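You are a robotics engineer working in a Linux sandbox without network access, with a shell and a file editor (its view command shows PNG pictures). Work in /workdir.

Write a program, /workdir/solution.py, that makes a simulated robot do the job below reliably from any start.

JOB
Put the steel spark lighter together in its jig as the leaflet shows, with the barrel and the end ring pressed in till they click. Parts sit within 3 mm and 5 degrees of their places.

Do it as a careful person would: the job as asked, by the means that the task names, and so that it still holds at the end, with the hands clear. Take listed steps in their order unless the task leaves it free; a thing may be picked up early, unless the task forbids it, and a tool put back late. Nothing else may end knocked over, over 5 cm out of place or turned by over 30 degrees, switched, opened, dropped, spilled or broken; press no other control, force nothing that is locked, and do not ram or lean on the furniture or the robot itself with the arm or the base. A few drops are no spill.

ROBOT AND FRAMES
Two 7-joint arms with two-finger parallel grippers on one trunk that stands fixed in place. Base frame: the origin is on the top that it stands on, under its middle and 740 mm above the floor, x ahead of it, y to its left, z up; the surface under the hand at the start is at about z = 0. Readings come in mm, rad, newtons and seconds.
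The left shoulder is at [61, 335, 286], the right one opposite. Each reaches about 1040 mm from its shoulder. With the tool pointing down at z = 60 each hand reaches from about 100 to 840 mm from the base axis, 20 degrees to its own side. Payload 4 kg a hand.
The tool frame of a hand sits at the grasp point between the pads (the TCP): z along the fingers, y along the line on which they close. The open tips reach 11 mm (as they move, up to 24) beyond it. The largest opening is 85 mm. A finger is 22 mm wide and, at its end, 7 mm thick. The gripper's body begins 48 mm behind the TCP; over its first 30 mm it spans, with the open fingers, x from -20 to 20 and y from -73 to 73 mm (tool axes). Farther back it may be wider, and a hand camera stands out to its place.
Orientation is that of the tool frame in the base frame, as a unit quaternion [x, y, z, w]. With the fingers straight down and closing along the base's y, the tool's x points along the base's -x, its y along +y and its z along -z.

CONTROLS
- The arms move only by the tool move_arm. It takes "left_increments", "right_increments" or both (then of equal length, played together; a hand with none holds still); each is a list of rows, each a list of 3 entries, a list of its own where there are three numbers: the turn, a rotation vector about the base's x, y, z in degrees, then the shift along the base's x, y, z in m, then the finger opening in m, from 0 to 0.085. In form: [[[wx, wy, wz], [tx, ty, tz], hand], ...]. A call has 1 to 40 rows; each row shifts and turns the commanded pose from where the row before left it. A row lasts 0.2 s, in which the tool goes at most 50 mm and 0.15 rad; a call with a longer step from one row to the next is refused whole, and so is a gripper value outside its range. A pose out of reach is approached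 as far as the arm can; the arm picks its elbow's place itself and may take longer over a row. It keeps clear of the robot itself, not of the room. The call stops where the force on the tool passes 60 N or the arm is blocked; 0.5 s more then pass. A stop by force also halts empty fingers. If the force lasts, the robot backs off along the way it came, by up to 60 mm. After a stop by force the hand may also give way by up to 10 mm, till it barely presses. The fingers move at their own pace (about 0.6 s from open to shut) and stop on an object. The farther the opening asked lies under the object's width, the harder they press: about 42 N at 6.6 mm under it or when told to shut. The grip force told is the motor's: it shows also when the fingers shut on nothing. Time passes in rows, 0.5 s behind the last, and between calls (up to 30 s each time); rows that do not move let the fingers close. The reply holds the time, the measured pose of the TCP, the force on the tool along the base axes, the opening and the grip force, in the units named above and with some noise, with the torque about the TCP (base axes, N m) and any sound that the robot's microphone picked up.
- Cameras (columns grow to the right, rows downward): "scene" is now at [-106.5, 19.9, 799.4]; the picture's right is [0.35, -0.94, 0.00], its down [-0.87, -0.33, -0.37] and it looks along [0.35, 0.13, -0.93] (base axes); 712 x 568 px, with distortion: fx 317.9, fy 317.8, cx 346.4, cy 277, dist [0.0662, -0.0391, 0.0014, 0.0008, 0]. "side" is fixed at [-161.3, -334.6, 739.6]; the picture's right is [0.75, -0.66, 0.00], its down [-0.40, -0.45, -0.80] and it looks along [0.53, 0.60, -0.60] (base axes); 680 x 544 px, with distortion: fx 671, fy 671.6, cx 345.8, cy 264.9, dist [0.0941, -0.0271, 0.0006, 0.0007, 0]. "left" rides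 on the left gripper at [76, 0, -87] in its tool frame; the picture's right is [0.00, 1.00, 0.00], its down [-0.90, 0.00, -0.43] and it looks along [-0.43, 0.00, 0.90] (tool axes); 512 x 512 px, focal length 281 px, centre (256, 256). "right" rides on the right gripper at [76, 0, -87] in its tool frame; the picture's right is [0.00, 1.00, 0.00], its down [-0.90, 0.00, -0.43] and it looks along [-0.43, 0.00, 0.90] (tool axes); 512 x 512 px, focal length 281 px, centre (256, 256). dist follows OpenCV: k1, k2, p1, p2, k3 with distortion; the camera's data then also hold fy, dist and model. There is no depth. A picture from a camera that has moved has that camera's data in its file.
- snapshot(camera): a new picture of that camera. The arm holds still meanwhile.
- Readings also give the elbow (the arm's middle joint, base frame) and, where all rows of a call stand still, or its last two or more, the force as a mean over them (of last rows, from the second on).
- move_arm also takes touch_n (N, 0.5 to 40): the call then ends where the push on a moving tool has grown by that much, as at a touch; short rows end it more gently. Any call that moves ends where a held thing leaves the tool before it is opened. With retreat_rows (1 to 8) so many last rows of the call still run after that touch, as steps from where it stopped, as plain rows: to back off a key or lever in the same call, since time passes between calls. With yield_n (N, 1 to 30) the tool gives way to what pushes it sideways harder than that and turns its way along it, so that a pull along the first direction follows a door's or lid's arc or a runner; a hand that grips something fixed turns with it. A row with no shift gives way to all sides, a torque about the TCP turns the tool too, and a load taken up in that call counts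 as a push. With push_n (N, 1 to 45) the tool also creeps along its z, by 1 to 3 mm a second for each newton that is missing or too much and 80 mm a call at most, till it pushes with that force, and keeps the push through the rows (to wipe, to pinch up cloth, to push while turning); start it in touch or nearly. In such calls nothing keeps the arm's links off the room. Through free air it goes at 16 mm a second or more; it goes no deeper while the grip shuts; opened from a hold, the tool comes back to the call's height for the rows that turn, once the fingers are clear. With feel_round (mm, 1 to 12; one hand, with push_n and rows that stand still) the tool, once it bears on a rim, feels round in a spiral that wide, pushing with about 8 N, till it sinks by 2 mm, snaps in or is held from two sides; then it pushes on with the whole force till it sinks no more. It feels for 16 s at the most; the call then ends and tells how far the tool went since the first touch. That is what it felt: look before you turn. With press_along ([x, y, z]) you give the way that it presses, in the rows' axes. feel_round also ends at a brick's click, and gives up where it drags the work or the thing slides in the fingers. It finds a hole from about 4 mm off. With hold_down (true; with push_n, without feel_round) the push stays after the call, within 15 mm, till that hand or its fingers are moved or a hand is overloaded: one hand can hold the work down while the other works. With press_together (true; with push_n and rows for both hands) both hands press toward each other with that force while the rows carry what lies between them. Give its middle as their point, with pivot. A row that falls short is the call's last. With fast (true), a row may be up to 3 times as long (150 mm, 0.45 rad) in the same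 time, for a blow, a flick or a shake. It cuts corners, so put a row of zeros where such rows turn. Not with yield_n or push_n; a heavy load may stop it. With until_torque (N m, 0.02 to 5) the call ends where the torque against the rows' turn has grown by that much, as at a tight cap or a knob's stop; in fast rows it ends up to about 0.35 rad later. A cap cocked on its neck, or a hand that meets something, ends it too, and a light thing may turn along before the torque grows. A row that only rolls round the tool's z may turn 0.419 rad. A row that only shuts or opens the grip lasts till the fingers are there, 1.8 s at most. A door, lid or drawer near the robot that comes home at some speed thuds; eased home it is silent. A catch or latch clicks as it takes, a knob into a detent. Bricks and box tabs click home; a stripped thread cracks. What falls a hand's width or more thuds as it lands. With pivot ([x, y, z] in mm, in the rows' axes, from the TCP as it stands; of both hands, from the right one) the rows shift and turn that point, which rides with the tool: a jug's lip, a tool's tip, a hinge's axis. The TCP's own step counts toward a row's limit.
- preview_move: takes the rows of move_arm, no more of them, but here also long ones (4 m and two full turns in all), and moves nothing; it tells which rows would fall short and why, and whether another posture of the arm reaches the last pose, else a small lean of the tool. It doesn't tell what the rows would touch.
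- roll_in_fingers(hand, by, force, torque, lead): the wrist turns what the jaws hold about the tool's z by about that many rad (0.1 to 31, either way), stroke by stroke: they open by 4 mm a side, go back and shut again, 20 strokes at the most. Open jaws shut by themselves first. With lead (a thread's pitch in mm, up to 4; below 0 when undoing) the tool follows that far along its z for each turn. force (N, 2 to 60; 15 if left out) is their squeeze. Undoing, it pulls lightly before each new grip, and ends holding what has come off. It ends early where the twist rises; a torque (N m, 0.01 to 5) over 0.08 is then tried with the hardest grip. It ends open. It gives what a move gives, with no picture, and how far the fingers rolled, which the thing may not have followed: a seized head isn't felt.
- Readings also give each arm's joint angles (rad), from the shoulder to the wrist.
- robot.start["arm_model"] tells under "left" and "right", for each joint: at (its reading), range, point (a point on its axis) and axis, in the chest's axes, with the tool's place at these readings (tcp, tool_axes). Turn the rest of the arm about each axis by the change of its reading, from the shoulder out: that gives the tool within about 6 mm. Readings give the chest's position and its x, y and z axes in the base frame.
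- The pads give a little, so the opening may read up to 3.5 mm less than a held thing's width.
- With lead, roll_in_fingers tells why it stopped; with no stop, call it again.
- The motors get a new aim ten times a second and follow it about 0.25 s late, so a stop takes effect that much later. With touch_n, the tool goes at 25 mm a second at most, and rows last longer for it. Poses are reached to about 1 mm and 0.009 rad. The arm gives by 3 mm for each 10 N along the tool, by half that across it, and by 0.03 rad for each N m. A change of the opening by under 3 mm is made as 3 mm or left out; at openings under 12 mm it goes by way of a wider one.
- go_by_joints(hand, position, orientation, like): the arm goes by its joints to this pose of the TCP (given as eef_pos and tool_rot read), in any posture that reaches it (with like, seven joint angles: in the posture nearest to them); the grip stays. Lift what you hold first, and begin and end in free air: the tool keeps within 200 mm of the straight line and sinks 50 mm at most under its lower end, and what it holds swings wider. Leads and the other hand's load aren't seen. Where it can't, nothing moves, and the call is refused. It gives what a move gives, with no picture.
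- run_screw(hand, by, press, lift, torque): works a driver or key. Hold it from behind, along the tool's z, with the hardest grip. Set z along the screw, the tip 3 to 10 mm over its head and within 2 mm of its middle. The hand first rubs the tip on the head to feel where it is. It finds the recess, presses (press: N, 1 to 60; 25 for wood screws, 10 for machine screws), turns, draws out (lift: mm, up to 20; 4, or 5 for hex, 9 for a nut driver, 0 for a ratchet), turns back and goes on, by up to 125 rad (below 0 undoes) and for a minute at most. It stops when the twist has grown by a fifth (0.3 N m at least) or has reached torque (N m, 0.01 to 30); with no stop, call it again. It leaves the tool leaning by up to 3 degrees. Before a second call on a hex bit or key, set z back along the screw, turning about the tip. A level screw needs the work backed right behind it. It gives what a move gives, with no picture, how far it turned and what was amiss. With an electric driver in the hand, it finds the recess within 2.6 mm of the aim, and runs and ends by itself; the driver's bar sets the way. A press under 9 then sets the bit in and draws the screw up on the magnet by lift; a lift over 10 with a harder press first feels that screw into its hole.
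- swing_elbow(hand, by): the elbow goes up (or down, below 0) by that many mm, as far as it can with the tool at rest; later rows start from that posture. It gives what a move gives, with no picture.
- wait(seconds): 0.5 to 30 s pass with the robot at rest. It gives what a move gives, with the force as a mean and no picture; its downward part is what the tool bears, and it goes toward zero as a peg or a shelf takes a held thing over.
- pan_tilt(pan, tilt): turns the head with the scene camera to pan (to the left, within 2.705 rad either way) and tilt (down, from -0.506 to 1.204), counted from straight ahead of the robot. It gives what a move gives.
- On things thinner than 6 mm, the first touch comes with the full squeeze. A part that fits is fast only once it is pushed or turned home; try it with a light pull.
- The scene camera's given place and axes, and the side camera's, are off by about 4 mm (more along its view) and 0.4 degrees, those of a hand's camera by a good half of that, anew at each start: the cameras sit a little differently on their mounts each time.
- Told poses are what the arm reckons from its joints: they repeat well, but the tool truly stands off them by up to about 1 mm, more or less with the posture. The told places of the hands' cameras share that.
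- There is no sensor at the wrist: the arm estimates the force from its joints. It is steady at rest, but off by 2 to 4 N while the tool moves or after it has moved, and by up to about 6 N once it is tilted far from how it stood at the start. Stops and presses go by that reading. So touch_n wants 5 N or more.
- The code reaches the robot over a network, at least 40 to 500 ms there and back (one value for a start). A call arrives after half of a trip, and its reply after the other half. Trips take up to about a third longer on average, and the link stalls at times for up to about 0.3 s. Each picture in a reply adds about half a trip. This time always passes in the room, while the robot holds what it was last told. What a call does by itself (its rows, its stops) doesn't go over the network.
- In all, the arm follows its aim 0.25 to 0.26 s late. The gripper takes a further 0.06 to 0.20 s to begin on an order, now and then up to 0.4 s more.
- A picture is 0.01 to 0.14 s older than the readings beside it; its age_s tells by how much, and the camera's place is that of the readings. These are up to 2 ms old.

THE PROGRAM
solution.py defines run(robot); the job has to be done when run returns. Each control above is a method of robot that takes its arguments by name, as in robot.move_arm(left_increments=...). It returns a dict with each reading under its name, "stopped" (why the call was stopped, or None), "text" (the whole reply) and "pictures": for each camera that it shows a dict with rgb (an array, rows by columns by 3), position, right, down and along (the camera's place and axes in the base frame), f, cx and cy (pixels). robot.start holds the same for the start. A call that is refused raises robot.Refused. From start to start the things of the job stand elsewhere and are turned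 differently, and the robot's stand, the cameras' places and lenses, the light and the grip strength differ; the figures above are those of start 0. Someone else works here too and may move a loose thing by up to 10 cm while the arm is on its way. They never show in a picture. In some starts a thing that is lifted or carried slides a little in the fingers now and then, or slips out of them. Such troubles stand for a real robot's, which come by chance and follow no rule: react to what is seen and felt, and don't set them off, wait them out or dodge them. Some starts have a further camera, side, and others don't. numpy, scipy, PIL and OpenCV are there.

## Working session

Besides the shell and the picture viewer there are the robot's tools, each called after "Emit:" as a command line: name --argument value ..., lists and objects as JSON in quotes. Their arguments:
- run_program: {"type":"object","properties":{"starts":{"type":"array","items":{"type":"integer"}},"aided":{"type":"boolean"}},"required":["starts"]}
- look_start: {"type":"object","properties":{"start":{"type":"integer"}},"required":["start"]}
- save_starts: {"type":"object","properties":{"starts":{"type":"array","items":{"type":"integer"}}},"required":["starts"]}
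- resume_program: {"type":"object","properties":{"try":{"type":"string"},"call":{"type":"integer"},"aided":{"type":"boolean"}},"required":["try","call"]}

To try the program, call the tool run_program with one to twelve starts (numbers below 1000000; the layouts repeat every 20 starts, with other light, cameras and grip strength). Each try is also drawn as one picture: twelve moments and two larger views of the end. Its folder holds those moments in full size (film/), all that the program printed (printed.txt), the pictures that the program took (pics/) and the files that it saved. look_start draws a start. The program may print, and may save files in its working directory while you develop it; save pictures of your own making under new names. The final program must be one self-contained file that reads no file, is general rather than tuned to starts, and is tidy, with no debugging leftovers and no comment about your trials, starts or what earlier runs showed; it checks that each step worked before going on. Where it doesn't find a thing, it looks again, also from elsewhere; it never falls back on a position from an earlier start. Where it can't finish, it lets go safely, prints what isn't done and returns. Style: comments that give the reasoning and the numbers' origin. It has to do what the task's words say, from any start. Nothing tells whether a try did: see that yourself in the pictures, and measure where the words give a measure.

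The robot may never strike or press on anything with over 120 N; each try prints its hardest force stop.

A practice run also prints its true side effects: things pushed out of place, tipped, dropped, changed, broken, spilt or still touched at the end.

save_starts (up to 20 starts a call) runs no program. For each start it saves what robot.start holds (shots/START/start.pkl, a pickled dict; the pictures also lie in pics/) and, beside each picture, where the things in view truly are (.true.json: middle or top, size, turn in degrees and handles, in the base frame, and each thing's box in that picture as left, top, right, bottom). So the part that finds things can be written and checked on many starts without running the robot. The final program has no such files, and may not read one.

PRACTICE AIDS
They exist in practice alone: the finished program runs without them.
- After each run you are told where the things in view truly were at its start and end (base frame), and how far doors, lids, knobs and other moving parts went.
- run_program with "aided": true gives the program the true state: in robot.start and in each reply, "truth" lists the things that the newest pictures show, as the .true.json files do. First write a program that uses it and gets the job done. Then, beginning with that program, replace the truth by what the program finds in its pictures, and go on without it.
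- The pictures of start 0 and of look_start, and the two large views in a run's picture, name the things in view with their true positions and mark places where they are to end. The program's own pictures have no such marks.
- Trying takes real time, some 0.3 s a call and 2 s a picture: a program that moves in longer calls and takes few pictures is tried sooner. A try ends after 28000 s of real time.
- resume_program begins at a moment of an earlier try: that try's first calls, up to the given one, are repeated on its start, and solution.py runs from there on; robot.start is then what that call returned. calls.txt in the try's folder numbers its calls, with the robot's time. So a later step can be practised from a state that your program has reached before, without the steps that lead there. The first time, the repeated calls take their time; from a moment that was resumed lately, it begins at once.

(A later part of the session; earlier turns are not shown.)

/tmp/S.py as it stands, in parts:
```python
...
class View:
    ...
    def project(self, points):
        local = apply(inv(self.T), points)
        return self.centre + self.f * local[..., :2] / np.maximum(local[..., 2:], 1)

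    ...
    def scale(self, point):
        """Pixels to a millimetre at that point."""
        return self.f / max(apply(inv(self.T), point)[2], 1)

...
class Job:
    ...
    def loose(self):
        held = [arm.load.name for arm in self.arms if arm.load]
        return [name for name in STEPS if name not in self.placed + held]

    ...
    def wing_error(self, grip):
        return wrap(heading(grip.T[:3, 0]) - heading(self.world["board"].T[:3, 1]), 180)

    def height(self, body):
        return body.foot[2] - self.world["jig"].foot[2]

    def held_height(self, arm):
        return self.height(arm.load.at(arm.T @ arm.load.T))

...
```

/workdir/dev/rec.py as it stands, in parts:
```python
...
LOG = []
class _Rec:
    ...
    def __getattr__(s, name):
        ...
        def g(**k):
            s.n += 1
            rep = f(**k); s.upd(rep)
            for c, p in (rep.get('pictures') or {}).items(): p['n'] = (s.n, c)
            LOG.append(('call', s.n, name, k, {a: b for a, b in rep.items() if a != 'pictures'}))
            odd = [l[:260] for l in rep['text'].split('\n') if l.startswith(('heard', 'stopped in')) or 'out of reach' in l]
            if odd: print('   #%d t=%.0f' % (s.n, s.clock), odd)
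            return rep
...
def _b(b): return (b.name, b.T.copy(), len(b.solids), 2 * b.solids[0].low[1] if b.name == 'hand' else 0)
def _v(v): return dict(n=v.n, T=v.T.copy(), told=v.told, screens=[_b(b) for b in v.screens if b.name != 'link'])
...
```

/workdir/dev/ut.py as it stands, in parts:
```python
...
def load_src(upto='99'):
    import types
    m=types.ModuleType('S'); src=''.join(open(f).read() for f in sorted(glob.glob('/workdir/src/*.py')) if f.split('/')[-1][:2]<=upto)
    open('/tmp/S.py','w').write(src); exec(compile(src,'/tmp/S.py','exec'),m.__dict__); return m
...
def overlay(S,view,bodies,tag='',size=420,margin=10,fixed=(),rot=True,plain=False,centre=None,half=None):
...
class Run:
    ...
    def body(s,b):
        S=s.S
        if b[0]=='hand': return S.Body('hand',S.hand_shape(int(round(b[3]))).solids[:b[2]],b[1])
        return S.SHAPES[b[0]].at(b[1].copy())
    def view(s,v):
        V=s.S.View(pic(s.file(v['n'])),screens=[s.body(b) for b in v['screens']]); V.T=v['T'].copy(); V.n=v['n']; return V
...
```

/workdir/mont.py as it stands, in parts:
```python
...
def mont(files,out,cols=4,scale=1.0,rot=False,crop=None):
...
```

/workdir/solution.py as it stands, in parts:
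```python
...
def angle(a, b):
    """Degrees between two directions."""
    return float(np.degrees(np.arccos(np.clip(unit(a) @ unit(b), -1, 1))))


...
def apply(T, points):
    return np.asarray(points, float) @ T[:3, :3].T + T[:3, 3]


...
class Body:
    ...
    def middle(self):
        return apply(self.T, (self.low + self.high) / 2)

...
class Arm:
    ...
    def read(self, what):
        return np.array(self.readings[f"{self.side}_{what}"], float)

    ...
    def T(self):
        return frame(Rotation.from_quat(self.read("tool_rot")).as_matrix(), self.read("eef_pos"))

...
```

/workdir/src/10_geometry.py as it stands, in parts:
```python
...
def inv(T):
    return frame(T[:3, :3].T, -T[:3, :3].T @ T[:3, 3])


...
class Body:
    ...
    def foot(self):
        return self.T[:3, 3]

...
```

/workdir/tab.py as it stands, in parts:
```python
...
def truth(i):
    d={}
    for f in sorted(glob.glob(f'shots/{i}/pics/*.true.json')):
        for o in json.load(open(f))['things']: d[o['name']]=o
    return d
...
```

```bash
        obstacles = arm.obstacles(name, arm.other.home)
        options = cheapest((arm.effort(T) + np.linalg.norm(turn_vector(arm.T, T)), T) for T in poses)
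        T = next((T for _, T in options if arm.room([T], gap, [b for b in obstacles if b.name != "plunger"]) >= 0), None)
        if T is None:
            raise Setback(f"no hand can press the {name}")
        above = shift(0, 0, 12 if name == "barrel" else self.world["plunger"].top[2] - top[2] + 8) @ T
        if np.linalg.norm(turn_vector(arm.T, T)) > 0.3:
            arm.other.park()
            arm.travel(shift(0, 0, 20) @ above)
        arm.set_fingers(gap)
        arm.slide(above, 8)
        arm.settle(above)
        arm.slide(shift(0, 0, 4) @ T, 3, touch_n=6)
        arm.slide(shift(0, 0, -6) @ T, 1.2, touch_n=6)
        arm.play([], rest=12, push_n=45)
        arm.rise(above[2, 3] + 20 - arm.T[2, 3], 8)

    def install(self, name):
        step = STEPS[name]
        arm = next((a for a in self.arms if a.load), None) or self.fetch(name)
        arm.heard = ""
        self.insert(arm)
        self.placed.append(name)
        if name not in HIDDEN:
            self.world[name] = SHAPES[name].at(self.seat(name, step.seat + 3 * (name == "barrel") + 6 * (name == "ring"), step.gates[-1][0]))
            self.sight(arm, name)
        if name in PRESSED:
            self.press(arm, name)
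            self.world[name] = SHAPES[name].at(self.seat(name, step.seat, name))
            self.sight(arm, name)
        if name in HIDDEN:
            arm.opening = 85
            arm.other.park()
            arm.travel(shift(self.world["barrel"].top + 135 * Z) @ frame(arm.T[:3, :3]) @ shift(-LENS))
            arm.look()

    def recover(self):
        for arm in self.arms:
            if arm.load and not arm.holds():
                arm.load = None
            if not arm.load and arm.opening == 0:
                arm.set_fingers(arm.gap + 12)
            arm.rise(max(0, 260 - arm.T[2, 3]), 10)
        self.survey()

    def work(self):
        self.prepare()
        self.survey(self.loose())
        for name in STEPS:
            for attempt in range(4):
                try:
                    self.install(name)
                    break
                except Setback as setback:
                    print(f"Setback with the {name}: {setback}.")
                    self.recover()
            else:
                raise Setback(f"the {name} isn't in")


def run(robot):
    job = Job(robot)
    try:
        job.work()
    except Setback as setback:
        print("Not done:", setback)
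    for arm in job.arms:
        arm.park()
E
python - <<'E'
p='/workdir/src/35_find.py'; s=open(p).read()
s=s.replace('''def ground(world, point):''','''def ground(world, point, without=None):''').replace('''for name in ("board", "jig") if name in world)''','''for name in ("board", "jig") if name in world and name != without)''')
s=s.replace('''def track(views, body, world, width=5):''','''def track(views, body, world, prior=None):''').replace('''fit(views, [(body, resting(body))], fixed=others, width=width)''','''fit(views, [(body, resting(body) if prior is None else prior)], fixed=others)''')
s=s.replace("{ground(world, view.on_level(pixel, z + anchor[2] - lowest[2]) + lowest - anchor) for z in (0, 11)}","{ground(world, view.on_level(pixel, z + anchor[2] - lowest[2]) + lowest - anchor, shape.name) for z in (0, 11)}")
open(p,'w').write(s)
p='/workdir/src/40_arms.py'; s=open(p).read()
s=s.replace('''        self.mount = np.eye(4) ''','''        self.width = 0             # its width between the pads
        self.mount = np.eye(4) ''')
s=s.replace('''    def posture(self''','''    def holds(self):
        """Whether the gap is the part's width; the pads may give by 3.5 mm."""
        return -3.5 < self.read("finger_gap") - self.width < 2.5

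    def posture(self''')
s=s.replace('''        self.play([], rest=2)''','''        self.play([], rest=3)''')
open(p,'w').write(s)
E
cat > t9.py <<'E'
from dev.ut import *
import time,sys
S=load_src()
from tab import truth
from multiprocessing import Pool
KEY={'finger grip':'grip','long electrode':'electrode','piezo crystal':'crystal','striker slug':'slug','push plunger':'plunger','steel barrel':'barrel','end ring':'ring'}
class Rb: pass
def setup(i):
    t=truth(i); r=Rb(); r.start=pickle.load(open(f'shots/{i}/start.pkl','rb')); J=S.Job(r); w=J.world
    j=np.array(t['upright jig']['centre'])*[1,1,0]
    w['jig']=S.SHAPES['jig'].at(S.shift(j+[0,0,11])); w['board']=S.SHAPES['board'].at(S.shift(j-[10,0,0]))
    o=t['spark lighter leaflet']; w['leaflet']=S.SHAPES['leaflet'].at(S.shift(np.array(o['centre'])*[1,1,0])@S.turn(S.Z,o['yaw']+90)@S.shift(-96.5,0,0)); w['wall']=S.SHAPES['wall'].at(w['leaflet'].T)
    for k,n in KEY.items():
        o=t[k]; c=np.array(o['centre'],float); R=S.turn(S.Z,o['yaw']); sh=S.SHAPES[n]
        if o['tilt']>5 and o['tilt']<175:
            if n=='plunger': R=S.turn(S.Y,o['tilt'])
            if n=='grip': R=S.turn(S.Z,o['yaw'])@S.turn(S.X,-90 if i==1 else -90)@S.turn(S.Z,-11)
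            if n=='ring':
                d=c-w['board'].foot; h=(0 if d[0]>0 else 180) if abs(d[0])>110 else (90 if d[1]>0 else 270)
                R=S.turn(S.Z,h)@S.turn(S.Y,o['tilt'])
        w[n]=sh.at(S.shift(c)@R@S.shift(0,0,-sh.high[2]/2))
    return J
def job(i):
    J=setup(i); w=J.world; out=f'{i}:'
    for n,st in S.STEPS.items():
        t=time.time(); b=w[n]
        try: arm,P=S.close_views(J.arms,b)
        except S.Setback as e: out+=f'\n   {n} NOVIEW'; arm=J.arms[0]
        t1=time.time()
        g=S.choose_grasp([arm,arm.other],b,lambda l:J.seats(n),st.mouth+S.HOVER-st.let_go[1],S.HANDLES[n]); mode=''
        if not g:
            sp=S.free_spots(w,n); g=S.choose_grasp([arm,arm.other],b,lambda l:S.rests(l,sp,(0,)),40,S.HANDLES[n]); mode='RELOC '
        if not g: out+=f'\n   {n} NONE {time.time()-t:.0f}s'
        elif g.cost>2.2 or mode or time.time()-t>4:
            out+=f'\n   {n} {mode}{g.arm.side}{"*" if g.arm is not arm else ""} cost {g.cost:.1f} lean {S.angle(g.T[:3,2],-S.Z):.0f} pitch {S.angle(g.load.axis,-S.Z):.0f} top {g.load.top-[0,0,S.fingertip(g.width)]} open {g.opening} strain {g.arm.strain(g.T):.2f} t {t1-t:.1f}+{time.time()-t1:.1f}'
        del w[n]
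        if n not in S.HIDDEN: w[n]=S.SHAPES[n].at(J.seat(n,st.seat))
    return out
if __name__=='__main__':
    for o in Pool(2).map(job,list(map(int,sys.argv[1:]))): print(o)
E
time OMP_NUM_THREADS=1 python t9.py $(seq 0 19)
```

```text
0:
1:
   grip NONE 1s
2:
   ring left cost 1.9 lean 10 pitch 10 top [ 0.  0. -9.] open 41 strain 0.07 t 0.1+5.0
3:
   grip NONE 1s
4:
5:
   grip left* cost 2.7 lean 10 pitch 10 top [ -0.05   0.   -12.3 ] open 40 strain 0.29 t 0.1+2.0
   slug left* cost 2.7 lean 10 pitch 10 top [-2.5  0.  -7. ] open 30 strain 0.00 t 0.2+1.2
6:
   slug left* cost 2.7 lean 10 pitch 10 top [ 0.  0. -7.] open 30 strain 0.61 t 0.1+0.4
7:
   grip right* cost 2.5 lean 0 pitch 0 top [  0.    0.  -13.3] open 40 strain 0.85 t 0.1+0.6
   plunger NONE 6s
8:
9:
10:
   slug RELOC left* cost 3.9 lean 20 pitch 20 top [ 5.  0. -8.] open 30 strain 0.60 t 0.2+4.2
   plunger left* cost 6.7 lean 14 pitch 90 top [-18.   0.  -2.] open 27 strain 0.32 t 0.2+2.0
   ring left cost 2.4 lean 26 pitch 10 top [  0.   0. -10.] open 41 strain 0.00 t 0.1+1.7
11:
   ring left cost 1.9 lean 0 pitch 0 top [  0.   0. -10.] open 41 strain 0.83 t 0.2+5.4
12:
13:
   slug right cost 2.9 lean 10 pitch 10 top [-2.5  0.  -7. ] open 30 strain 0.51 t 0.2+1.4
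   ring right cost 3.3 lean 1 pitch 35 top [ 2.5  0.  -9. ] open 41 strain 0.18 t 0.2+3.4
14:
15:
   ring left cost 3.3 lean 27 pitch 10 top [ -2.5   0.  -10. ] open 41 strain 0.50 t 0.1+2.5
16:
17:
   ring right cost 2.0 lean 10 pitch 10 top [ 0.  0. -9.] open 41 strain 0.10 t 0.1+6.7
18:
19:
real	1m15.068s
user	2m18.444s
sys	0m6.964s
```

```bash
cd /workdir && cat > dev/hooks.py <<'E'
VERB = 1
VIEWS = []
def _wrap(cls, name, after):
    f = getattr(cls, name)
    def g(self, *a, **k):
        n = len(VIEWS); r = f(self, *a, **k); after(self, r, VIEWS[n:], *a, **k); return r
    setattr(cls, name, g)
def _say(*a):
    if VERB: print('#%d t%.0f' % (R.n, R.clock), *a)
def _log(job, tag, views):
    LOG.append(('scene', tag, R.n, [_v(v) for v in views], [_b(b) for b in job.world.values()], [_b(a.load.at(a.T @ a.load.T)) for a in job.arms if a.load], dict(R.truth)))
def _err(b):
    o = R.truth.get(b.name)
    return '' if not o else 'e%s/%d' % ((b.middle - o['centre']).round(1), o['tilt'])
_wrap(Arm, 'look', lambda s, r, v: VIEWS.append(r))
def _sight(job, r, views, arm, fresh=None):
    _log(job, 'sight', views)
    n = arm.load.name if arm.load else fresh or job.placed[-1]
    b = arm.load.at(arm.T @ arm.load.T) if arm.load else job.world.get(n)
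    if b is None: return _say('sight', r)
    ref = job.world['jig' if n == 'grip' else 'grip' if n == 'barrel' else 'barrel']
    at = ref.top if n != 'barrel' else ref.foot
    p = apply(b.T, (0, 0, 76 if n == 'electrode' else 0))
    if VERB > 1 or not arm.load: _say(' sight', n, 'h %.1f' % job.height(b), 'off', (p - at)[:2], 'tilt %.1f' % b.tilt, 'wing %.1f' % job.wing_error(b if n == 'grip' else job.world['grip']), 'sup', np.array(list(r.values())), _err(b))
_wrap(Job, 'sight', _sight)
_wrap(Job, 'inspect', lambda j, r, v, n: (_log(j, 'inspect ' + n, v[-2:]), _say('inspect', n, r.side, j.world[n].middle.round(0), 'tilt %.0f' % j.world[n].tilt, _err(j.world[n]))))
_wrap(Job, 'survey', lambda j, r, v, *a: (_log(j, 'survey', v), _say('survey', len(v), 'missing', [n for n in j.loose() if n not in j.world])))
_wrap(Job, 'pick', lambda j, r, v, g: (_log(j, 'pick', v), _say(' pick', g.arm.side, 'cost %.1f lean %.0f pitch %.0f gap %.1f' % (g.cost, angle(g.T[:3, 2], -Z), angle(g.load.axis, -Z), g.arm.read('finger_gap')))))
_wrap(Job, 'pass_gate', lambda j, r, v, arm, *a: _say(' gate', a, r, 'h %.1f' % j.held_height(arm), 'F', arm.read('force'), 'looks', len(v) // 2))
_wrap(Job, 'press', lambda j, r, v, arm, n: _say(' press', n, repr(arm.heard)))
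_wrap(Job, 'install', lambda j, r, v, n: _log(j, 'installed ' + n, v[-1:]))
E
sed -i "s/odd = \[l\[:260\]/odd = [l[:110]/" dev/rec.py
cat > mk.sh <<'E'
#!/bin/sh
# mk.sh [verbosity]: dev build
cat src/*.py dev/rec.py dev/hooks.py | sed "s/^VERB = 1/VERB = ${1:-1}/" > solution.py && python -m py_compile solution.py
E
chmod +x mk.sh; ./mk.sh 2
```

```text
(no output)
```

Emit:
run_program --starts '[14]' --aided true

```text
start 14: the program ran to its end; ended at 423 s after 171 calls; force stops 0; side effects: none; picture: runs/011_start14/film.png
truly, at the start (base frame, mm): finger grip middle [239.0, -12.0, 23.0], turned 96.0 degrees; long electrode middle [368.0, 278.0, 54.0], turned -90.0 degrees; piezo crystal middle [202.0, 259.0, 20.0], turned 155.0 degrees; striker slug middle [295.0, -136.0, 18.0], turned -97.0 degrees; push plunger middle [379.0, 42.0, 37.0], turned 161.0 degrees; steel barrel middle [367.0, 218.0, 82.0], turned -90.0 degrees; end ring middle [228.0, 176.0, 17.0], turned 28.0 degrees; spark lighter leaflet middle [546.0, 143.0, 133.0], turned -91.0 degrees; upright jig middle [315.0, 120.0, 57.0], turned -90.0 degrees; spark lighter board middle [305.0, 120.0, 28.0], turned -90.0 degrees
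truly, at the end (base frame, mm): finger grip middle [315.0, 120.0, 109.0], turned 90.0 degrees; long electrode middle [368.0, 278.0, 54.0], turned -90.0 degrees; piezo crystal middle [202.0, 259.0, 20.0], turned 155.0 degrees; striker slug middle [295.0, -136.0, 18.0], turned -97.0 degrees; push plunger middle [379.0, 42.0, 37.0], turned 161.0 degrees; steel barrel middle [315.0, 120.0, 96.0], turned -121.0 degrees; end ring middle [228.0, 176.0, 17.0], turned 28.0 degrees
3 lean 10 pitch 10 gap 24.2
   #44 t=129 ['stopped in row 6 (left hand): the held thing left the tool; the commanded pose is now the measured one']
Setback with the grip: the left hand was stopped on its way.
#51 t146 survey 2 missing []
#56 t160 inspect grip left [239. -12.  23.] tilt 0 e[ 0.  -0.1  0.2]/0
#62 t177  pick left cost 1.6 lean 10 pitch 10 gap 24.2
#66 t186  sight grip h 115.0 off [-0.01  0.24] tilt 1.7 wing -0.0 sup [0.69 0.5 ] e[-0.3 -0.1  0.2]/1
#70 t192  sight grip h 98.0 off [-0.61  0.69] tilt 0.4 wing 0.1 sup [0.67 0.54] e[-0.7  0.4  1.2]/1
#76 t204  gate ('jig', 92, 88.5) True h 86.0 F [-1.1  1.4  1.1] looks 1
#78 t204  sight grip h 86.5 off [ 0.04 -1.23] tilt 0.9 wing 0.2 sup [0.69 0.5 ] e[-0.3 -0.4  0.6]/1
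#82 t211  sight grip h 86.4 off [ 0.64 -0.74] tilt 0.3 wing -0.1 sup [0.69 0.6 ] e[-0.6 -0.9  0.5]/0
#87 t225 inspect barrel left [367. 218.  82.] tilt 0 e[-0.3  0.   0.4]/0
#93 t241  pick left cost 0.2 lean 0 pitch 0 gap 18.3
#97 t250  sight barrel h 132.8 off [-1.16 -0.02] tilt 0.5 wing -0.1 sup [0.65 0.59 0.66] e[-0.2 -0.4  0.7]/0
#101 t257  sight barrel h 98.2 off [ 0.21 -0.84] tilt 0.3 wing 0.0 sup [0.64 0.59 0.64] e[-0.6 -0.2  1.1]/0
#109 t278  gate ('grip', 91, 21) True h 16.3 F [2.1 2.9 4.9] looks 1
#111 t278  sight barrel h 16.9 off [ 6.3  -5.39] tilt 3.3 wing 0.2 sup [0.67 0.58 0.53] e[ 2.9 -2.5  1.6]/0
#115 t285  sight barrel h 16.6 off [-1.09  1.84] tilt 1.0 wing 0.1 sup [0.64 0.57 0.65] e[-0.4  1.1  1.4]/0
   #121 t=299 ['stopped in row 11 (left hand): the force on the tool changed by as much as was asked; the commanded pose now l']
   #122 t=302 ['heard: snap']
#123 t305  press barrel 'heard: snap'
#125 t305  sight barrel h 15.2 off [-1.54  2.09] tilt 1.3 wing 0.3 sup [0.67 0.6  0.62] e[-1.1  0.8  0.9]/0
#130 t319 inspect electrode left [367. 278.  53.] tilt 0 e[-0.5  0.2 -0.7]/1
Setback with the electrode: no grasp reaches the electrode.
#136 t334 survey 2 missing []
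#141 t346 inspect electrode left [367. 278.  53.] tilt 0 e[-0.6  0.  -0.6]/1
Setback with the electrode: no grasp reaches the electrode.
#147 t360 survey 2 missing []
#152 t372 inspect electrode left [368. 278.  53.] tilt 0 e[-0.4  0.1 -0.5]/1
Setback with the electrode: no grasp reaches the electrode.
#158 t387 survey 2 missing []
#163 t399 inspect electrode left [368. 278.  54.] tilt 0 e[-0.   0.2 -0.4]/1
Setback with the electrode: no grasp reaches the electrode.
#169 t414 survey 2 missing []
Not done: the electrode isn't in
END t=423 calls=171 cpu=26
```

```bash
cd /workdir && head -12 runs/011_start14/printed.txt; sed -n 30,48p runs/011_start14/calls.txt | cut -c1-200
cat > sc.py <<'E'
"""sc.py RUN tagfilter [from to] : overlays of logged scenes"""
from dev.ut import *
import os
S=load_src(); R=Run(S,sys.argv[1]); lo,hi=(map(int,sys.argv[3:5]) if len(sys.argv)>3 else (0,9999))
ims=[]; size=int(os.environ.get('SZ',300)); plain=os.environ.get('PLAIN')
for e in R.L:
    if e[0]!='scene' or not e[1].startswith(tuple(sys.argv[2].split(','))) or not lo<=e[2]<=hi: continue
    W={b[0]:R.body(b) for b in e[4]}; held=[R.body(b) for b in e[5]]
    for v in e[3]:
        V=R.view(v)
        if e[1]=='sight' or e[1].startswith('inst'):
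            B=[b for n,b in W.items() if n in S.STEPS and np.linalg.norm((b.foot-W['jig'].foot)[:2])<10]
            c=max([b.top for b in B+[W['jig']]],key=lambda p:p[2])
            if held and held[0].name=='barrel' and held[0].foot[2]<80: c=held[0].top-[0,0,20]
            B=B+held+[W['jig']]; half=float(os.environ.get('HALF',38))*V.scale(c); c=V.project(c)
        elif e[1]=='survey': B=[b for n,b in W.items() if n in S.STEPS or n in('jig','board','leaflet')]; c=(256,256); half=256
        else:
            n=e[1].split()[-1] if e[1]!='pick' else held[0].name
            b=W.get(n) or held[0]; B=[b] if n in W else []; p=b.middle-([0,0,20] if e[1]=='pick' else 0); c=V.project(p); half=45*V.scale(p)
        ims.append(overlay(S,V,B or [W['jig']],'%s #%d'%(e[1],v['n'][0]),size,fixed=[W['board']] if e[1]!='survey' else [],centre=c,half=half,plain=plain,rot=True))
mont(ims,'a.png',int(os.environ.get('COLS',6)))
E
python sc.py 011_start14 sight
```

```text
#30 t92 survey 2 missing []
#36 t110 inspect grip left [239. -12.  23.] tilt 0 e[-0.4  0.1  0. ]/0
#43 t127  pick left cost 1.3 lean 10 pitch 10 gap 24.2
   #44 t=129 ['stopped in row 6 (left hand): the held thing left the tool; the commanded pose is now the measured one']
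Setback with the grip: the left hand was stopped on its way.
#51 t146 survey 2 missing []
#56 t160 inspect grip left [239. -12.  23.] tilt 0 e[ 0.  -0.1  0.2]/0
#62 t177  pick left cost 1.6 lean 10 pitch 10 gap 24.2
#66 t186  sight grip h 115.0 off [-0.01  0.24] tilt 1.7 wing -0.0 sup [0.69 0.5 ] e[-0.3 -0.1  0.2]/1
#70 t192  sight grip h 98.0 off [-0.61  0.69] tilt 0.4 wing 0.1 sup [0.67 0.54] e[-0.7  0.4  1.2]/1
#76 t204  gate ('jig', 92, 88.5) True h 86.0 F [-1.1  1.4  1.1] looks 1
#78 t204  sight grip h 86.5 off [ 0.04 -1.23] tilt 0.9 wing 0.2 sup [0.69 0.5 ] e[-0.3 -0.4  0.6]/1
30 92.1 s snapshot
31 98.8 s move_arm
32 104.0 s move_arm
33 106.3 s swing_elbow
34 106.8 s snapshot
35 109.7 s move_arm
36 110.1 s snapshot
37 115.4 s move_arm
38 116.1 s snapshot
39 118.6 s move_arm
40 120.0 s move_arm
41 122.8 s move_arm
42 124.7 s move_arm
43 127.1 s move_arm
44 129.1 s move_arm
45 130.9 s move_arm
46 134.8 s move_arm
47 136.0 s move_arm
48 140.8 s move_arm
```

View /workdir/a.png

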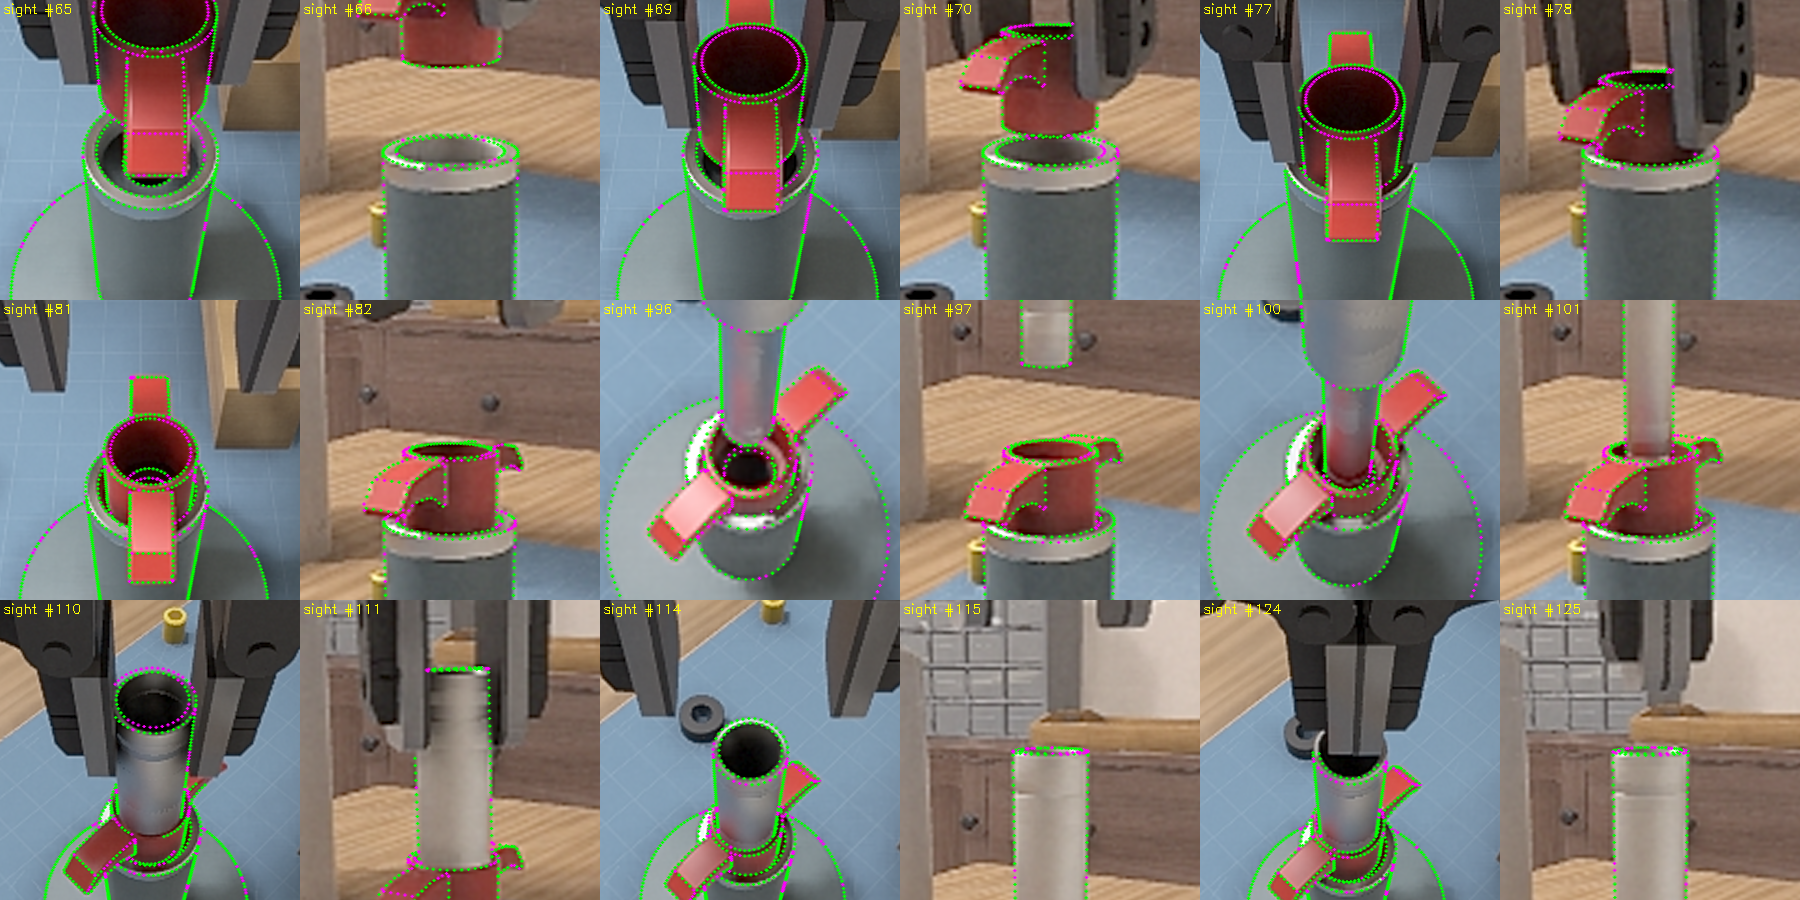

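```bash
cd /workdir && cat > calls.py <<'E'
from dev.ut import *
S=load_src(); R=Run(S,sys.argv[1]); lo,hi=int(sys.argv[2]),int(sys.argv[3]); last={}
for e in R.L:
    if e[0]!='call' or 'left_eef_pos' not in e[4]: continue
    rep=e[4]
    if lo<=e[1]<=hi:
        side=[s for s in('left','right') if s+'_increments' in e[3]]
        if side:
            s=side[0]; rows=e[3][s+'_increments']; d=np.sum([r[1] for r in rows],0)*1000; w=np.sum([r[0] for r in rows],0)
            p=np.array(rep[s+'_eef_pos']); p0=np.array(last[s+'_eef_pos'])
            print(e[1],'t%.1f'%rep['clock'],s[0],len(rows),'ask',d,'w',w.round(1),'err',p-p0-d,'p',p,'F',rep[s+'_force'],'gap',rep[s+'_finger_gap'],{k:v for k,v in e[3].items() if 'incr' not in k},'STOP' if rep['stopped'] else '')
        else: print(e[1],'t%.1f'%rep['clock'],e[2],e[3])
    last=rep
E
python calls.py 011_start14 57 124 | sed 's/  */ /g'
```

```text
57 t167.0 l 13 ask [-47.66 -12.36 -25.35] w [ 11.3 -0.1 -55.3] err [ 0.26 -0.74 0.15] p [238.5 -14.5 79.4] F [1.1, 1.8, -0.8] gap 40.6 {} 
59 t170.0 l 6 ask [ -0.32 0.34 -17.15] w [-0. 0.2 0.2] err [ 0.02 -0.04 -0.35] p [238.2 -14.2 61.9] F [1.7, 0.8, 0.7] gap 40.6 {} 
60 t172.8 l 9 ask [ -0.02 0.04 -16.43] w [0.1 0.2 0.1] err [ 0.02 0.46 -0.17] p [238.2 -13.7 45.3] F [-0.1, 0.3, 1.6] gap 40.6 {'touch_n': 7} 
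61 t174.6 l 3 ask [0. 0. 0.] w [0. 0. 0.] err [ 0.1 -0.1 0.1] p [238.3 -13.8 45.4] F [0.2, -0.2, 1.2] gap 24.2 {} 
62 t176.9 l 7 ask [ 0. 0. 20.] w [ 0. -0. 0.] err [ 0.1 -0.1 0. ] p [238.4 -13.9 65.4] F [1.9, -0.4, -1.1] gap 24.2 {} 
63 t181.6 l 18 ask [ 77.1 132.43 95.06] w [ 0.5 -0.1 25.5] err [-0.7 -0.43 -0.36] p [314.8 118.1 160.1] F [1.0, -1.3, 0.1] gap 24.2 {} 
64 t186.3 r 18 ask [ 39.4 541.4 -174.75] w [ 27.6 41.9 -53.6] err [ 0.4 0. -0.15] p [379. 10.7 160. ] F [-0.5, 3.5, -0.4] gap 85.0 {} 
67 t189.4 l 1 ask [ 0.33 0.73 -2.96] w [-1.6 0.5 0.1] err [ 0.67 -0.03 0.96] p [315.8 118.6 158. ] F [0.8, -0.3, -0.9] gap 24.2 {} 
68 t191.9 l 8 ask [ -0.67 0.03 -13.96] w [-0.3 -0.4 0.1] err [-0.43 0.27 -0.34] p [314.7 118.9 143.7] F [0.2, 0.1, 0.2] gap 24.2 {'touch_n': 6} 
71 t196.0 l 6 ask [ 0.47 -0.86 -4.53] w [ 0.3 -0.2 -0.1] err [-0.17 0.56 -0.27] p [315. 118.6 138.9] F [1.0, -1.3, 1.4] gap 24.2 {'touch_n': 6} 
72 t197.4 l 2 ask [ 0.12 -0.4 0.19] w [-0. 0.2 -0.1] err [ 0.28 -0.4 -0.39] p [315.4 117.8 138.7] F [1.1, -0.4, 1.0] gap 24.2 {} 
73 t198.8 l 2 ask [-0.16 0.16 0.33] w [-0. 0.2 -0.1] err [ 0.16 -0.16 -0.33] p [315.4 117.8 138.7] F [1.1, -0.3, 1.0] gap 24.2 {} 
74 t200.1 l 2 ask [-0.16 0.16 0.33] w [-0. 0.2 -0.1] err [ 0.36 -0.26 0.67] p [315.6 117.7 139.7] F [1.3, -0.6, 0.2] gap 24.2 {} 
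75 t201.5 l 2 ask [-0.3 0.23 -0.37] w [ 0.2 -0.2 -0.1] err [-1.3 0.67 0.17] p [314. 118.6 139.5] F [1.1, -0.6, -0.5] gap 24.2 {} 
76 t204.5 l 10 ask [ 1.17 -0.56 -7.83] w [-0.3 -0.3 -0.1] err [-0.17 -0.24 0.03] p [315. 117.8 131.7] F [-1.1, 1.4, 1.1] gap 24.2 {'touch_n': 6} 
79 t208.2 l 3 ask [0. 0. 0.] w [0. 0. 0.] err [ 1. 0.3 -0.1] p [316. 118.1 131.6] F [0.2, 1.6, 0.2] gap 35.9 {} 
80 t210.9 l 9 ask [ 0. 0. 44.4] w [ 0. 0. -0.] err [-0.7 -0.5 0.2] p [315.3 117.6 176.2] F [1.7, 0.8, -0.3] gap 35.9 {} 
83 t217.5 r 18 ask [ -39. -540.4 174.9] w [-27.4 -42.2 53.7] err [-0.4 0.3 0.2] p [ 339.6 -529.7 335.2] F [-1.5, 0.9, 1.1] gap 85.0 {} 
84 t221.7 l 14 ask [48.6 53.58 37.85] w [-8.7 -5.2 70.1] err [ 0.3 0.02 -0.35] p [364.1 171.3 213.4] F [0.6, 1.9, 1.8] gap 85.0 {} 
86 t224.8 l 7 ask [30.48 84.55 0.35] w [ 0. 0.1 -0.3] err [-0.08 0.45 0.05] p [394.5 256.3 213.8] F [1.4, -0.9, 0.9] gap 85.0 {} 
88 t229.6 l 7 ask [-27.67 -38.19 -17.41] w [0.2 0. 6. ] err [ 0.07 -0.81 -0.09] p [366.9 217.3 196.3] F [-0.2, 1.5, 0.3] gap 35.5 {} 
90 t232.6 l 6 ask [ -0.1 0.86 -16.91] w [ 0.1 0.1 -0.2] err [ 0.2 0.14 -0.19] p [367. 218.3 179.2] F [1.1, 0.4, 0.7] gap 35.5 {} 
91 t235.5 l 10 ask [ -0.2 -0.14 -19.68] w [ 0. -0.1 -0.2] err [ 0.2 0.44 -0.02] p [367. 218.6 159.5] F [0.8, 0.1, -0.8] gap 35.5 {'touch_n': 7} 
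92 t237.5 l 3 ask [0. 0. 0.] w [0. 0. 0.] err [-0.1 -0.5 0.5] p [366.9 218.1 160. ] F [0.7, 0.0, 0.0] gap 18.3 {} 
93 t241.1 l 13 ask [ 0. 0. 60.] w [0. 0. 0.] err [ 0. -0.2 0.1] p [366.9 217.9 220.1] F [0.8, 2.2, -0.3] gap 18.3 {} 
94 t245.1 l 15 ask [-52.03 -98.07 72.53] w [ -0.3 -0.1 -30.7] err [ 0.23 -0.13 -0.83] p [315.1 119.7 291.8] F [2.2, 1.1, 1.9] gap 18.3 {} 
95 t249.8 r 18 ask [ 38.28 539.89 -157.2 ] w [ 27.5 42.1 -53.8] err [0.32 0.61 0.3 ] p [378.2 11.1 178.3] F [0.4, 0.0, -0.2] gap 85.0 {} 
98 t252.8 l 1 ask [ 0.44 -0.91 -2.78] w [ 0.4 -0.3 -0. ] err [-0.04 0.21 0.68] p [315.5 119.3 289.8] F [2.0, 1.6, 1.7] gap 18.3 {} 
99 t256.6 l 14 ask [ 0.04 -0.21 -32.68] w [-0.3 -0. -0. ] err [-0.74 0.01 -0.22] p [314.8 119.1 256.9] F [2.2, 1.1, -0.5] gap 18.3 {'touch_n': 6} 
102 t260.6 l 6 ask [ 0.48 0.34 -5.74] w [0.2 0.3 0. ] err [ 0.52 0.56 -0.16] p [315.8 120. 251. ] F [0.5, 0.9, -1.5] gap 18.3 {'touch_n': 6} 
103 t261.9 l 2 ask [-0.36 -0.39 0.11] w [ 0.3 -0.2 -0. ] err [ 0.26 -0.01 -0.01] p [315.7 119.6 251.1] F [0.7, 0.7, -1.7] gap 18.3 {} 
104 t263.3 l 2 ask [-0.29 -0.11 0.04] w [-0.2 0.1 0.1] err [ 0.29 0.21 -0.04] p [315.7 119.7 251.1] F [0.8, 0.6, -1.7] gap 18.3 {} 
105 t264.7 l 2 ask [-0.29 -0.18 0.04] w [-0.2 0.1 0.1] err [-0.51 -1.02 0.66] p [314.9 118.5 251.8] F [0.4, 1.8, -0.8] gap 18.3 {} 
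106 t266.1 l 2 ask [ 0.27 0.66 -0.45] w [0.1 0. 0.1] err [ 0.13 0.64 -0.85] p [315.3 119.8 250.5] F [-0.2, 2.0, 0.1] gap 18.3 {} 
107 t268.7 l 8 ask [-0.02 -0.36 -4.84] w [0.2 0. 0. ] err [ 0.12 -0.04 0.34] p [315.4 119.4 246. ] F [1.5, 0.8, -0.6] gap 18.3 {'touch_n': 6} 
108 t274.6 l 25 ask [ -0.12 0.04 -65.34] w [-0.3 -0.3 -0. ] err [0.42 0.06 0.34] p [315.7 119.5 181. ] F [3.4, 1.2, -0.3] gap 18.3 {'touch_n': 7} 
109 t277.6 l 10 ask [-0.42 -0.06 -8.34] w [0.2 0. 0.1] err [-0.08 -0.34 2.34] p [315.2 119.1 175. ] F [2.1, 2.9, 4.9] gap 18.3 {'touch_n': 7} 
112 t281.7 l 3 ask [0. 0. 0.] w [0. 0. 0.] err [-0.1 0. 0. ] p [315.1 119.1 175. ] F [2.7, 2.0, -0.1] gap 31.6 {} 
113 t284.7 l 10 ask [ 0. 0. 48.24] w [0. 0. 0.] err [-0.5 -0.3 -1.54] p [314.6 118.8 221.7] F [1.0, 1.0, 0.3] gap 31.6 {} 
116 t288.5 l 3 ask [0. 0. 0.] w [0. 0. 0.] err [-0.1 0.2 -0.3] p [314.5 119. 221.4] F [1.0, 1.1, 0.2] gap 0.0 {} 
117 t290.7 l 6 ask [ 0.84 0.11 -16.16] w [-0.6 0. 0. ] err [0.36 0.39 0.26] p [315.7 119.5 205.5] F [2.6, 1.5, -0.5] gap 0.0 {} 
118 t292.1 l 2 ask [-0.25 -0.28 -0.18] w [-0.1 0.1 0. ] err [-0.65 -0.02 -0.92] p [314.8 119.2 204.4] F [2.2, 2.4, -1.2] gap 0.0 {} 
119 t293.4 l 2 ask [ 0.38 -0.07 0.59] w [-0.1 0.1 0. ] err [ 0.42 -0.33 0.61] p [315.6 118.8 205.6] F [1.8, 1.4, 0.6] gap 0.0 {} 
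120 t295.6 l 6 ask [-0.26 0.31 -8.36] w [ 0.3 0. -0.4] err [-0.54 -0.01 0.06] p [314.8 119.1 197.3] F [1.6, 0.3, 0.6] gap 0.0 {'touch_n': 6} 
121 t298.8 l 12 ask [ 0.54 0.01 -10.06] w [0.3 0. 0. ] err [ 1.26 -0.31 5.06] p [316.6 118.8 192.3] F [0.1, 2.0, 0.3] gap 0.0 {'touch_n': 6} STOP
122 t302.1 l 12 ask [0. 0. 0.] w [0. 0. 0.] err [ 1.6 -0.9 -1.9] p [318.2 117.9 190.4] F [-4.1, 5.1, 43.4] gap 0.0 {'push_n': 45} 
123 t304.7 l 8 ask [ 0. 0. 34.84] w [0. 0. 0.] err [ -2. 1.3 -19.04] p [316.2 119.2 206.2] F [2.5, 0.0, 0.4] gap 0.0 {} 
```

```bash
cd /workdir && python - <<'E'
from dev.ut import *
S=load_src(); R=Run(S,'011_start14')
st=pickle.load(open('shots/14/start.pkl','rb'))
from scipy.spatial.transform import Rotation as Ro
cmd=None
for e in R.L:
    if e[0]!='call' or 'left_increments' not in e[3]: continue
    rep=e[4]; p=np.array(rep['left_eef_pos']); Rm=Ro.from_quat(rep['left_tool_rot'])
    if e[1] in(44,121,122,123,109): print(e[1],[l for l in rep['text'].split('\n') if not l.startswith(('left_','right_','chest','head'))])
    if cmd is None or rep['stopped']: cmd=p.copy(); Rc=Rm; print('reset',e[1]); continue
    for r in e[3]['left_increments']:
        cmd=cmd+np.array(r[1])*1000; Rc=Ro.from_rotvec(r[0],degrees=True)*Rc
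    if 44<e[1]<121: print(e[1],len(e[3]['left_increments']),p-cmd,(Rm*Rc.inv()).as_rotvec(degrees=True))
E
```

```text
reset 1
44 ['clock: 129.1', "left joints allow a turn about the tool's z of: [3.84, -3.665]", 'stopped in row 6 (left hand): the held thing left the tool; the commanded pose is now the measured one']
reset 44
45 3 [0. 0. 0.] [-0.01  0.16  0.01]
46 15 [ 0.  -0.1  0.4] [-0.01  0.16  0.01]
48 16 [ 0.19  0.15 -0.49] [-0.05  0.12 -0.13]
53 15 [-0.21 -0.42 -0.79] [-0.02  0.16 -0.09]
55 8 [-0.14 -0.69  0.02] [-0.21  0.27  0.07]
57 13 [ 0.12 -1.43  0.17] [ 0.11  0.16 -0.03]
59 6 [ 0.14 -1.47 -0.18] [ 0.01 -0.06 -0.1 ]
60 9 [ 0.16 -1.   -0.34] [-0.08 -0.28 -0.18]
61 3 [ 0.26 -1.1  -0.24] [-0.39  0.21 -0.21]
62 7 [ 0.36 -1.2  -0.24] [-0.39  0.21 -0.21]
63 18 [-0.34 -1.63 -0.61] [-0.05 -0.31 -0.1 ]
67 1 [ 0.33 -1.86  0.26] [ 0.2   0.05 -0.24]
68 8 [-0.1  -1.59 -0.08] [-0.11  0.31 -0.23]
71 6 [-0.27 -1.03 -0.35] [-0.06  0.06 -0.14]
72 2 [ 0.01 -1.43 -0.74] [-0.04 -0.13 -0.09]
73 2 [ 0.17 -1.59 -1.07] [-0.01 -0.31 -0.03]
74 2 [ 0.54 -1.86 -0.4 ] [-0.31 -0.01  0.07]
75 2 [-0.76 -1.19 -0.23] [0.06 0.23 0.16]
76 10 [-0.93 -1.43 -0.2 ] [0.02 0.05 0.25]
79 3 [ 0.07 -1.13 -0.3 ] [ 0.02 -0.07 -0.25]
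80 9 [-0.63 -1.63 -0.1 ] [-0.06  0.01 -0.24]
84 14 [-0.43 -1.51 -0.75] [ 0.09 -0.13  0.07]
86 7 [-0.51 -1.05 -0.71] [-0.14 -0.09 -0.21]
88 7 [-0.44 -1.87 -0.8 ] [-0.19 -0.16 -0.05]
90 6 [-0.24 -1.72 -0.99] [-0.24 -0.1   0.11]
91 10 [-0.05 -1.28 -1.01] [0.09 0.15 0.16]
92 3 [-0.15 -1.78 -0.51] [0.07 0.04 0.16]
93 13 [-0.15 -1.98 -0.41] [0.07 0.04 0.16]
94 15 [ 0.08 -2.11 -1.24] [-0.03  0.04  0.11]
98 1 [ 0.04 -1.6  -0.46] [0.25 0.05 0.22]
99 14 [-0.7  -1.59 -0.68] [ 0.18 -0.16  0.22]
102 6 [-0.18 -1.03 -0.84] [-0.3   0.07  0.22]
103 2 [ 0.09 -1.03 -0.85] [ 0.1  -0.08  0.11]
104 2 [ 0.38 -0.82 -0.89] [ 0.27 -0.14  0.04]
105 2 [-0.12 -1.84 -0.23] [-0.01 -0.12 -0.03]
106 2 [ 0.01 -1.2  -1.08] [-0.16 -0.13 -0.11]
107 8 [ 0.13 -1.24 -0.74] [ 0.12  0.15 -0.11]
108 25 [ 0.55 -1.18 -0.4 ] [-0.09  0.14 -0.21]
109 ['clock: 277.6', "left joints allow a turn about the tool's z of: [4.363, -4.538]"]
109 10 [ 0.48 -1.52  1.94] [-0.16  0.2  -0.32]
112 3 [ 0.38 -1.52  1.94] [-0.31  0.13 -0.32]
113 10 [-0.12 -1.82  0.4 ] [ 0.1   0.22 -0.32]
116 3 [-0.22 -1.62  0.1 ] [ 0.14  0.32 -0.21]
117 6 [ 0.13 -1.22  0.35] [ 0.31  0.12 -0.24]
118 2 [-0.52 -1.25 -0.57] [ 0.43 -0.01 -0.26]
119 2 [-0.1  -1.58  0.04] [0.12 0.03 0.19]
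120 6 [-0.64 -1.59  0.1 ] [-0.14  0.01  0.16]
121 ['clock: 298.8', "left joints allow a turn about the tool's z of: [2.967, -4.538]", "stopped in row 11 (left hand): the force on the tool changed by as much as was asked; the commanded pose now lies on the row's line, as far along as the tool got"]
reset 121
122 ['clock: 302.1', "left joints allow a turn about the tool's z of: [4.363, -4.538]", 'heard: snap']
123 ['clock: 304.7', "left joints allow a turn about the tool's z of: [2.967, -4.538]"]
```

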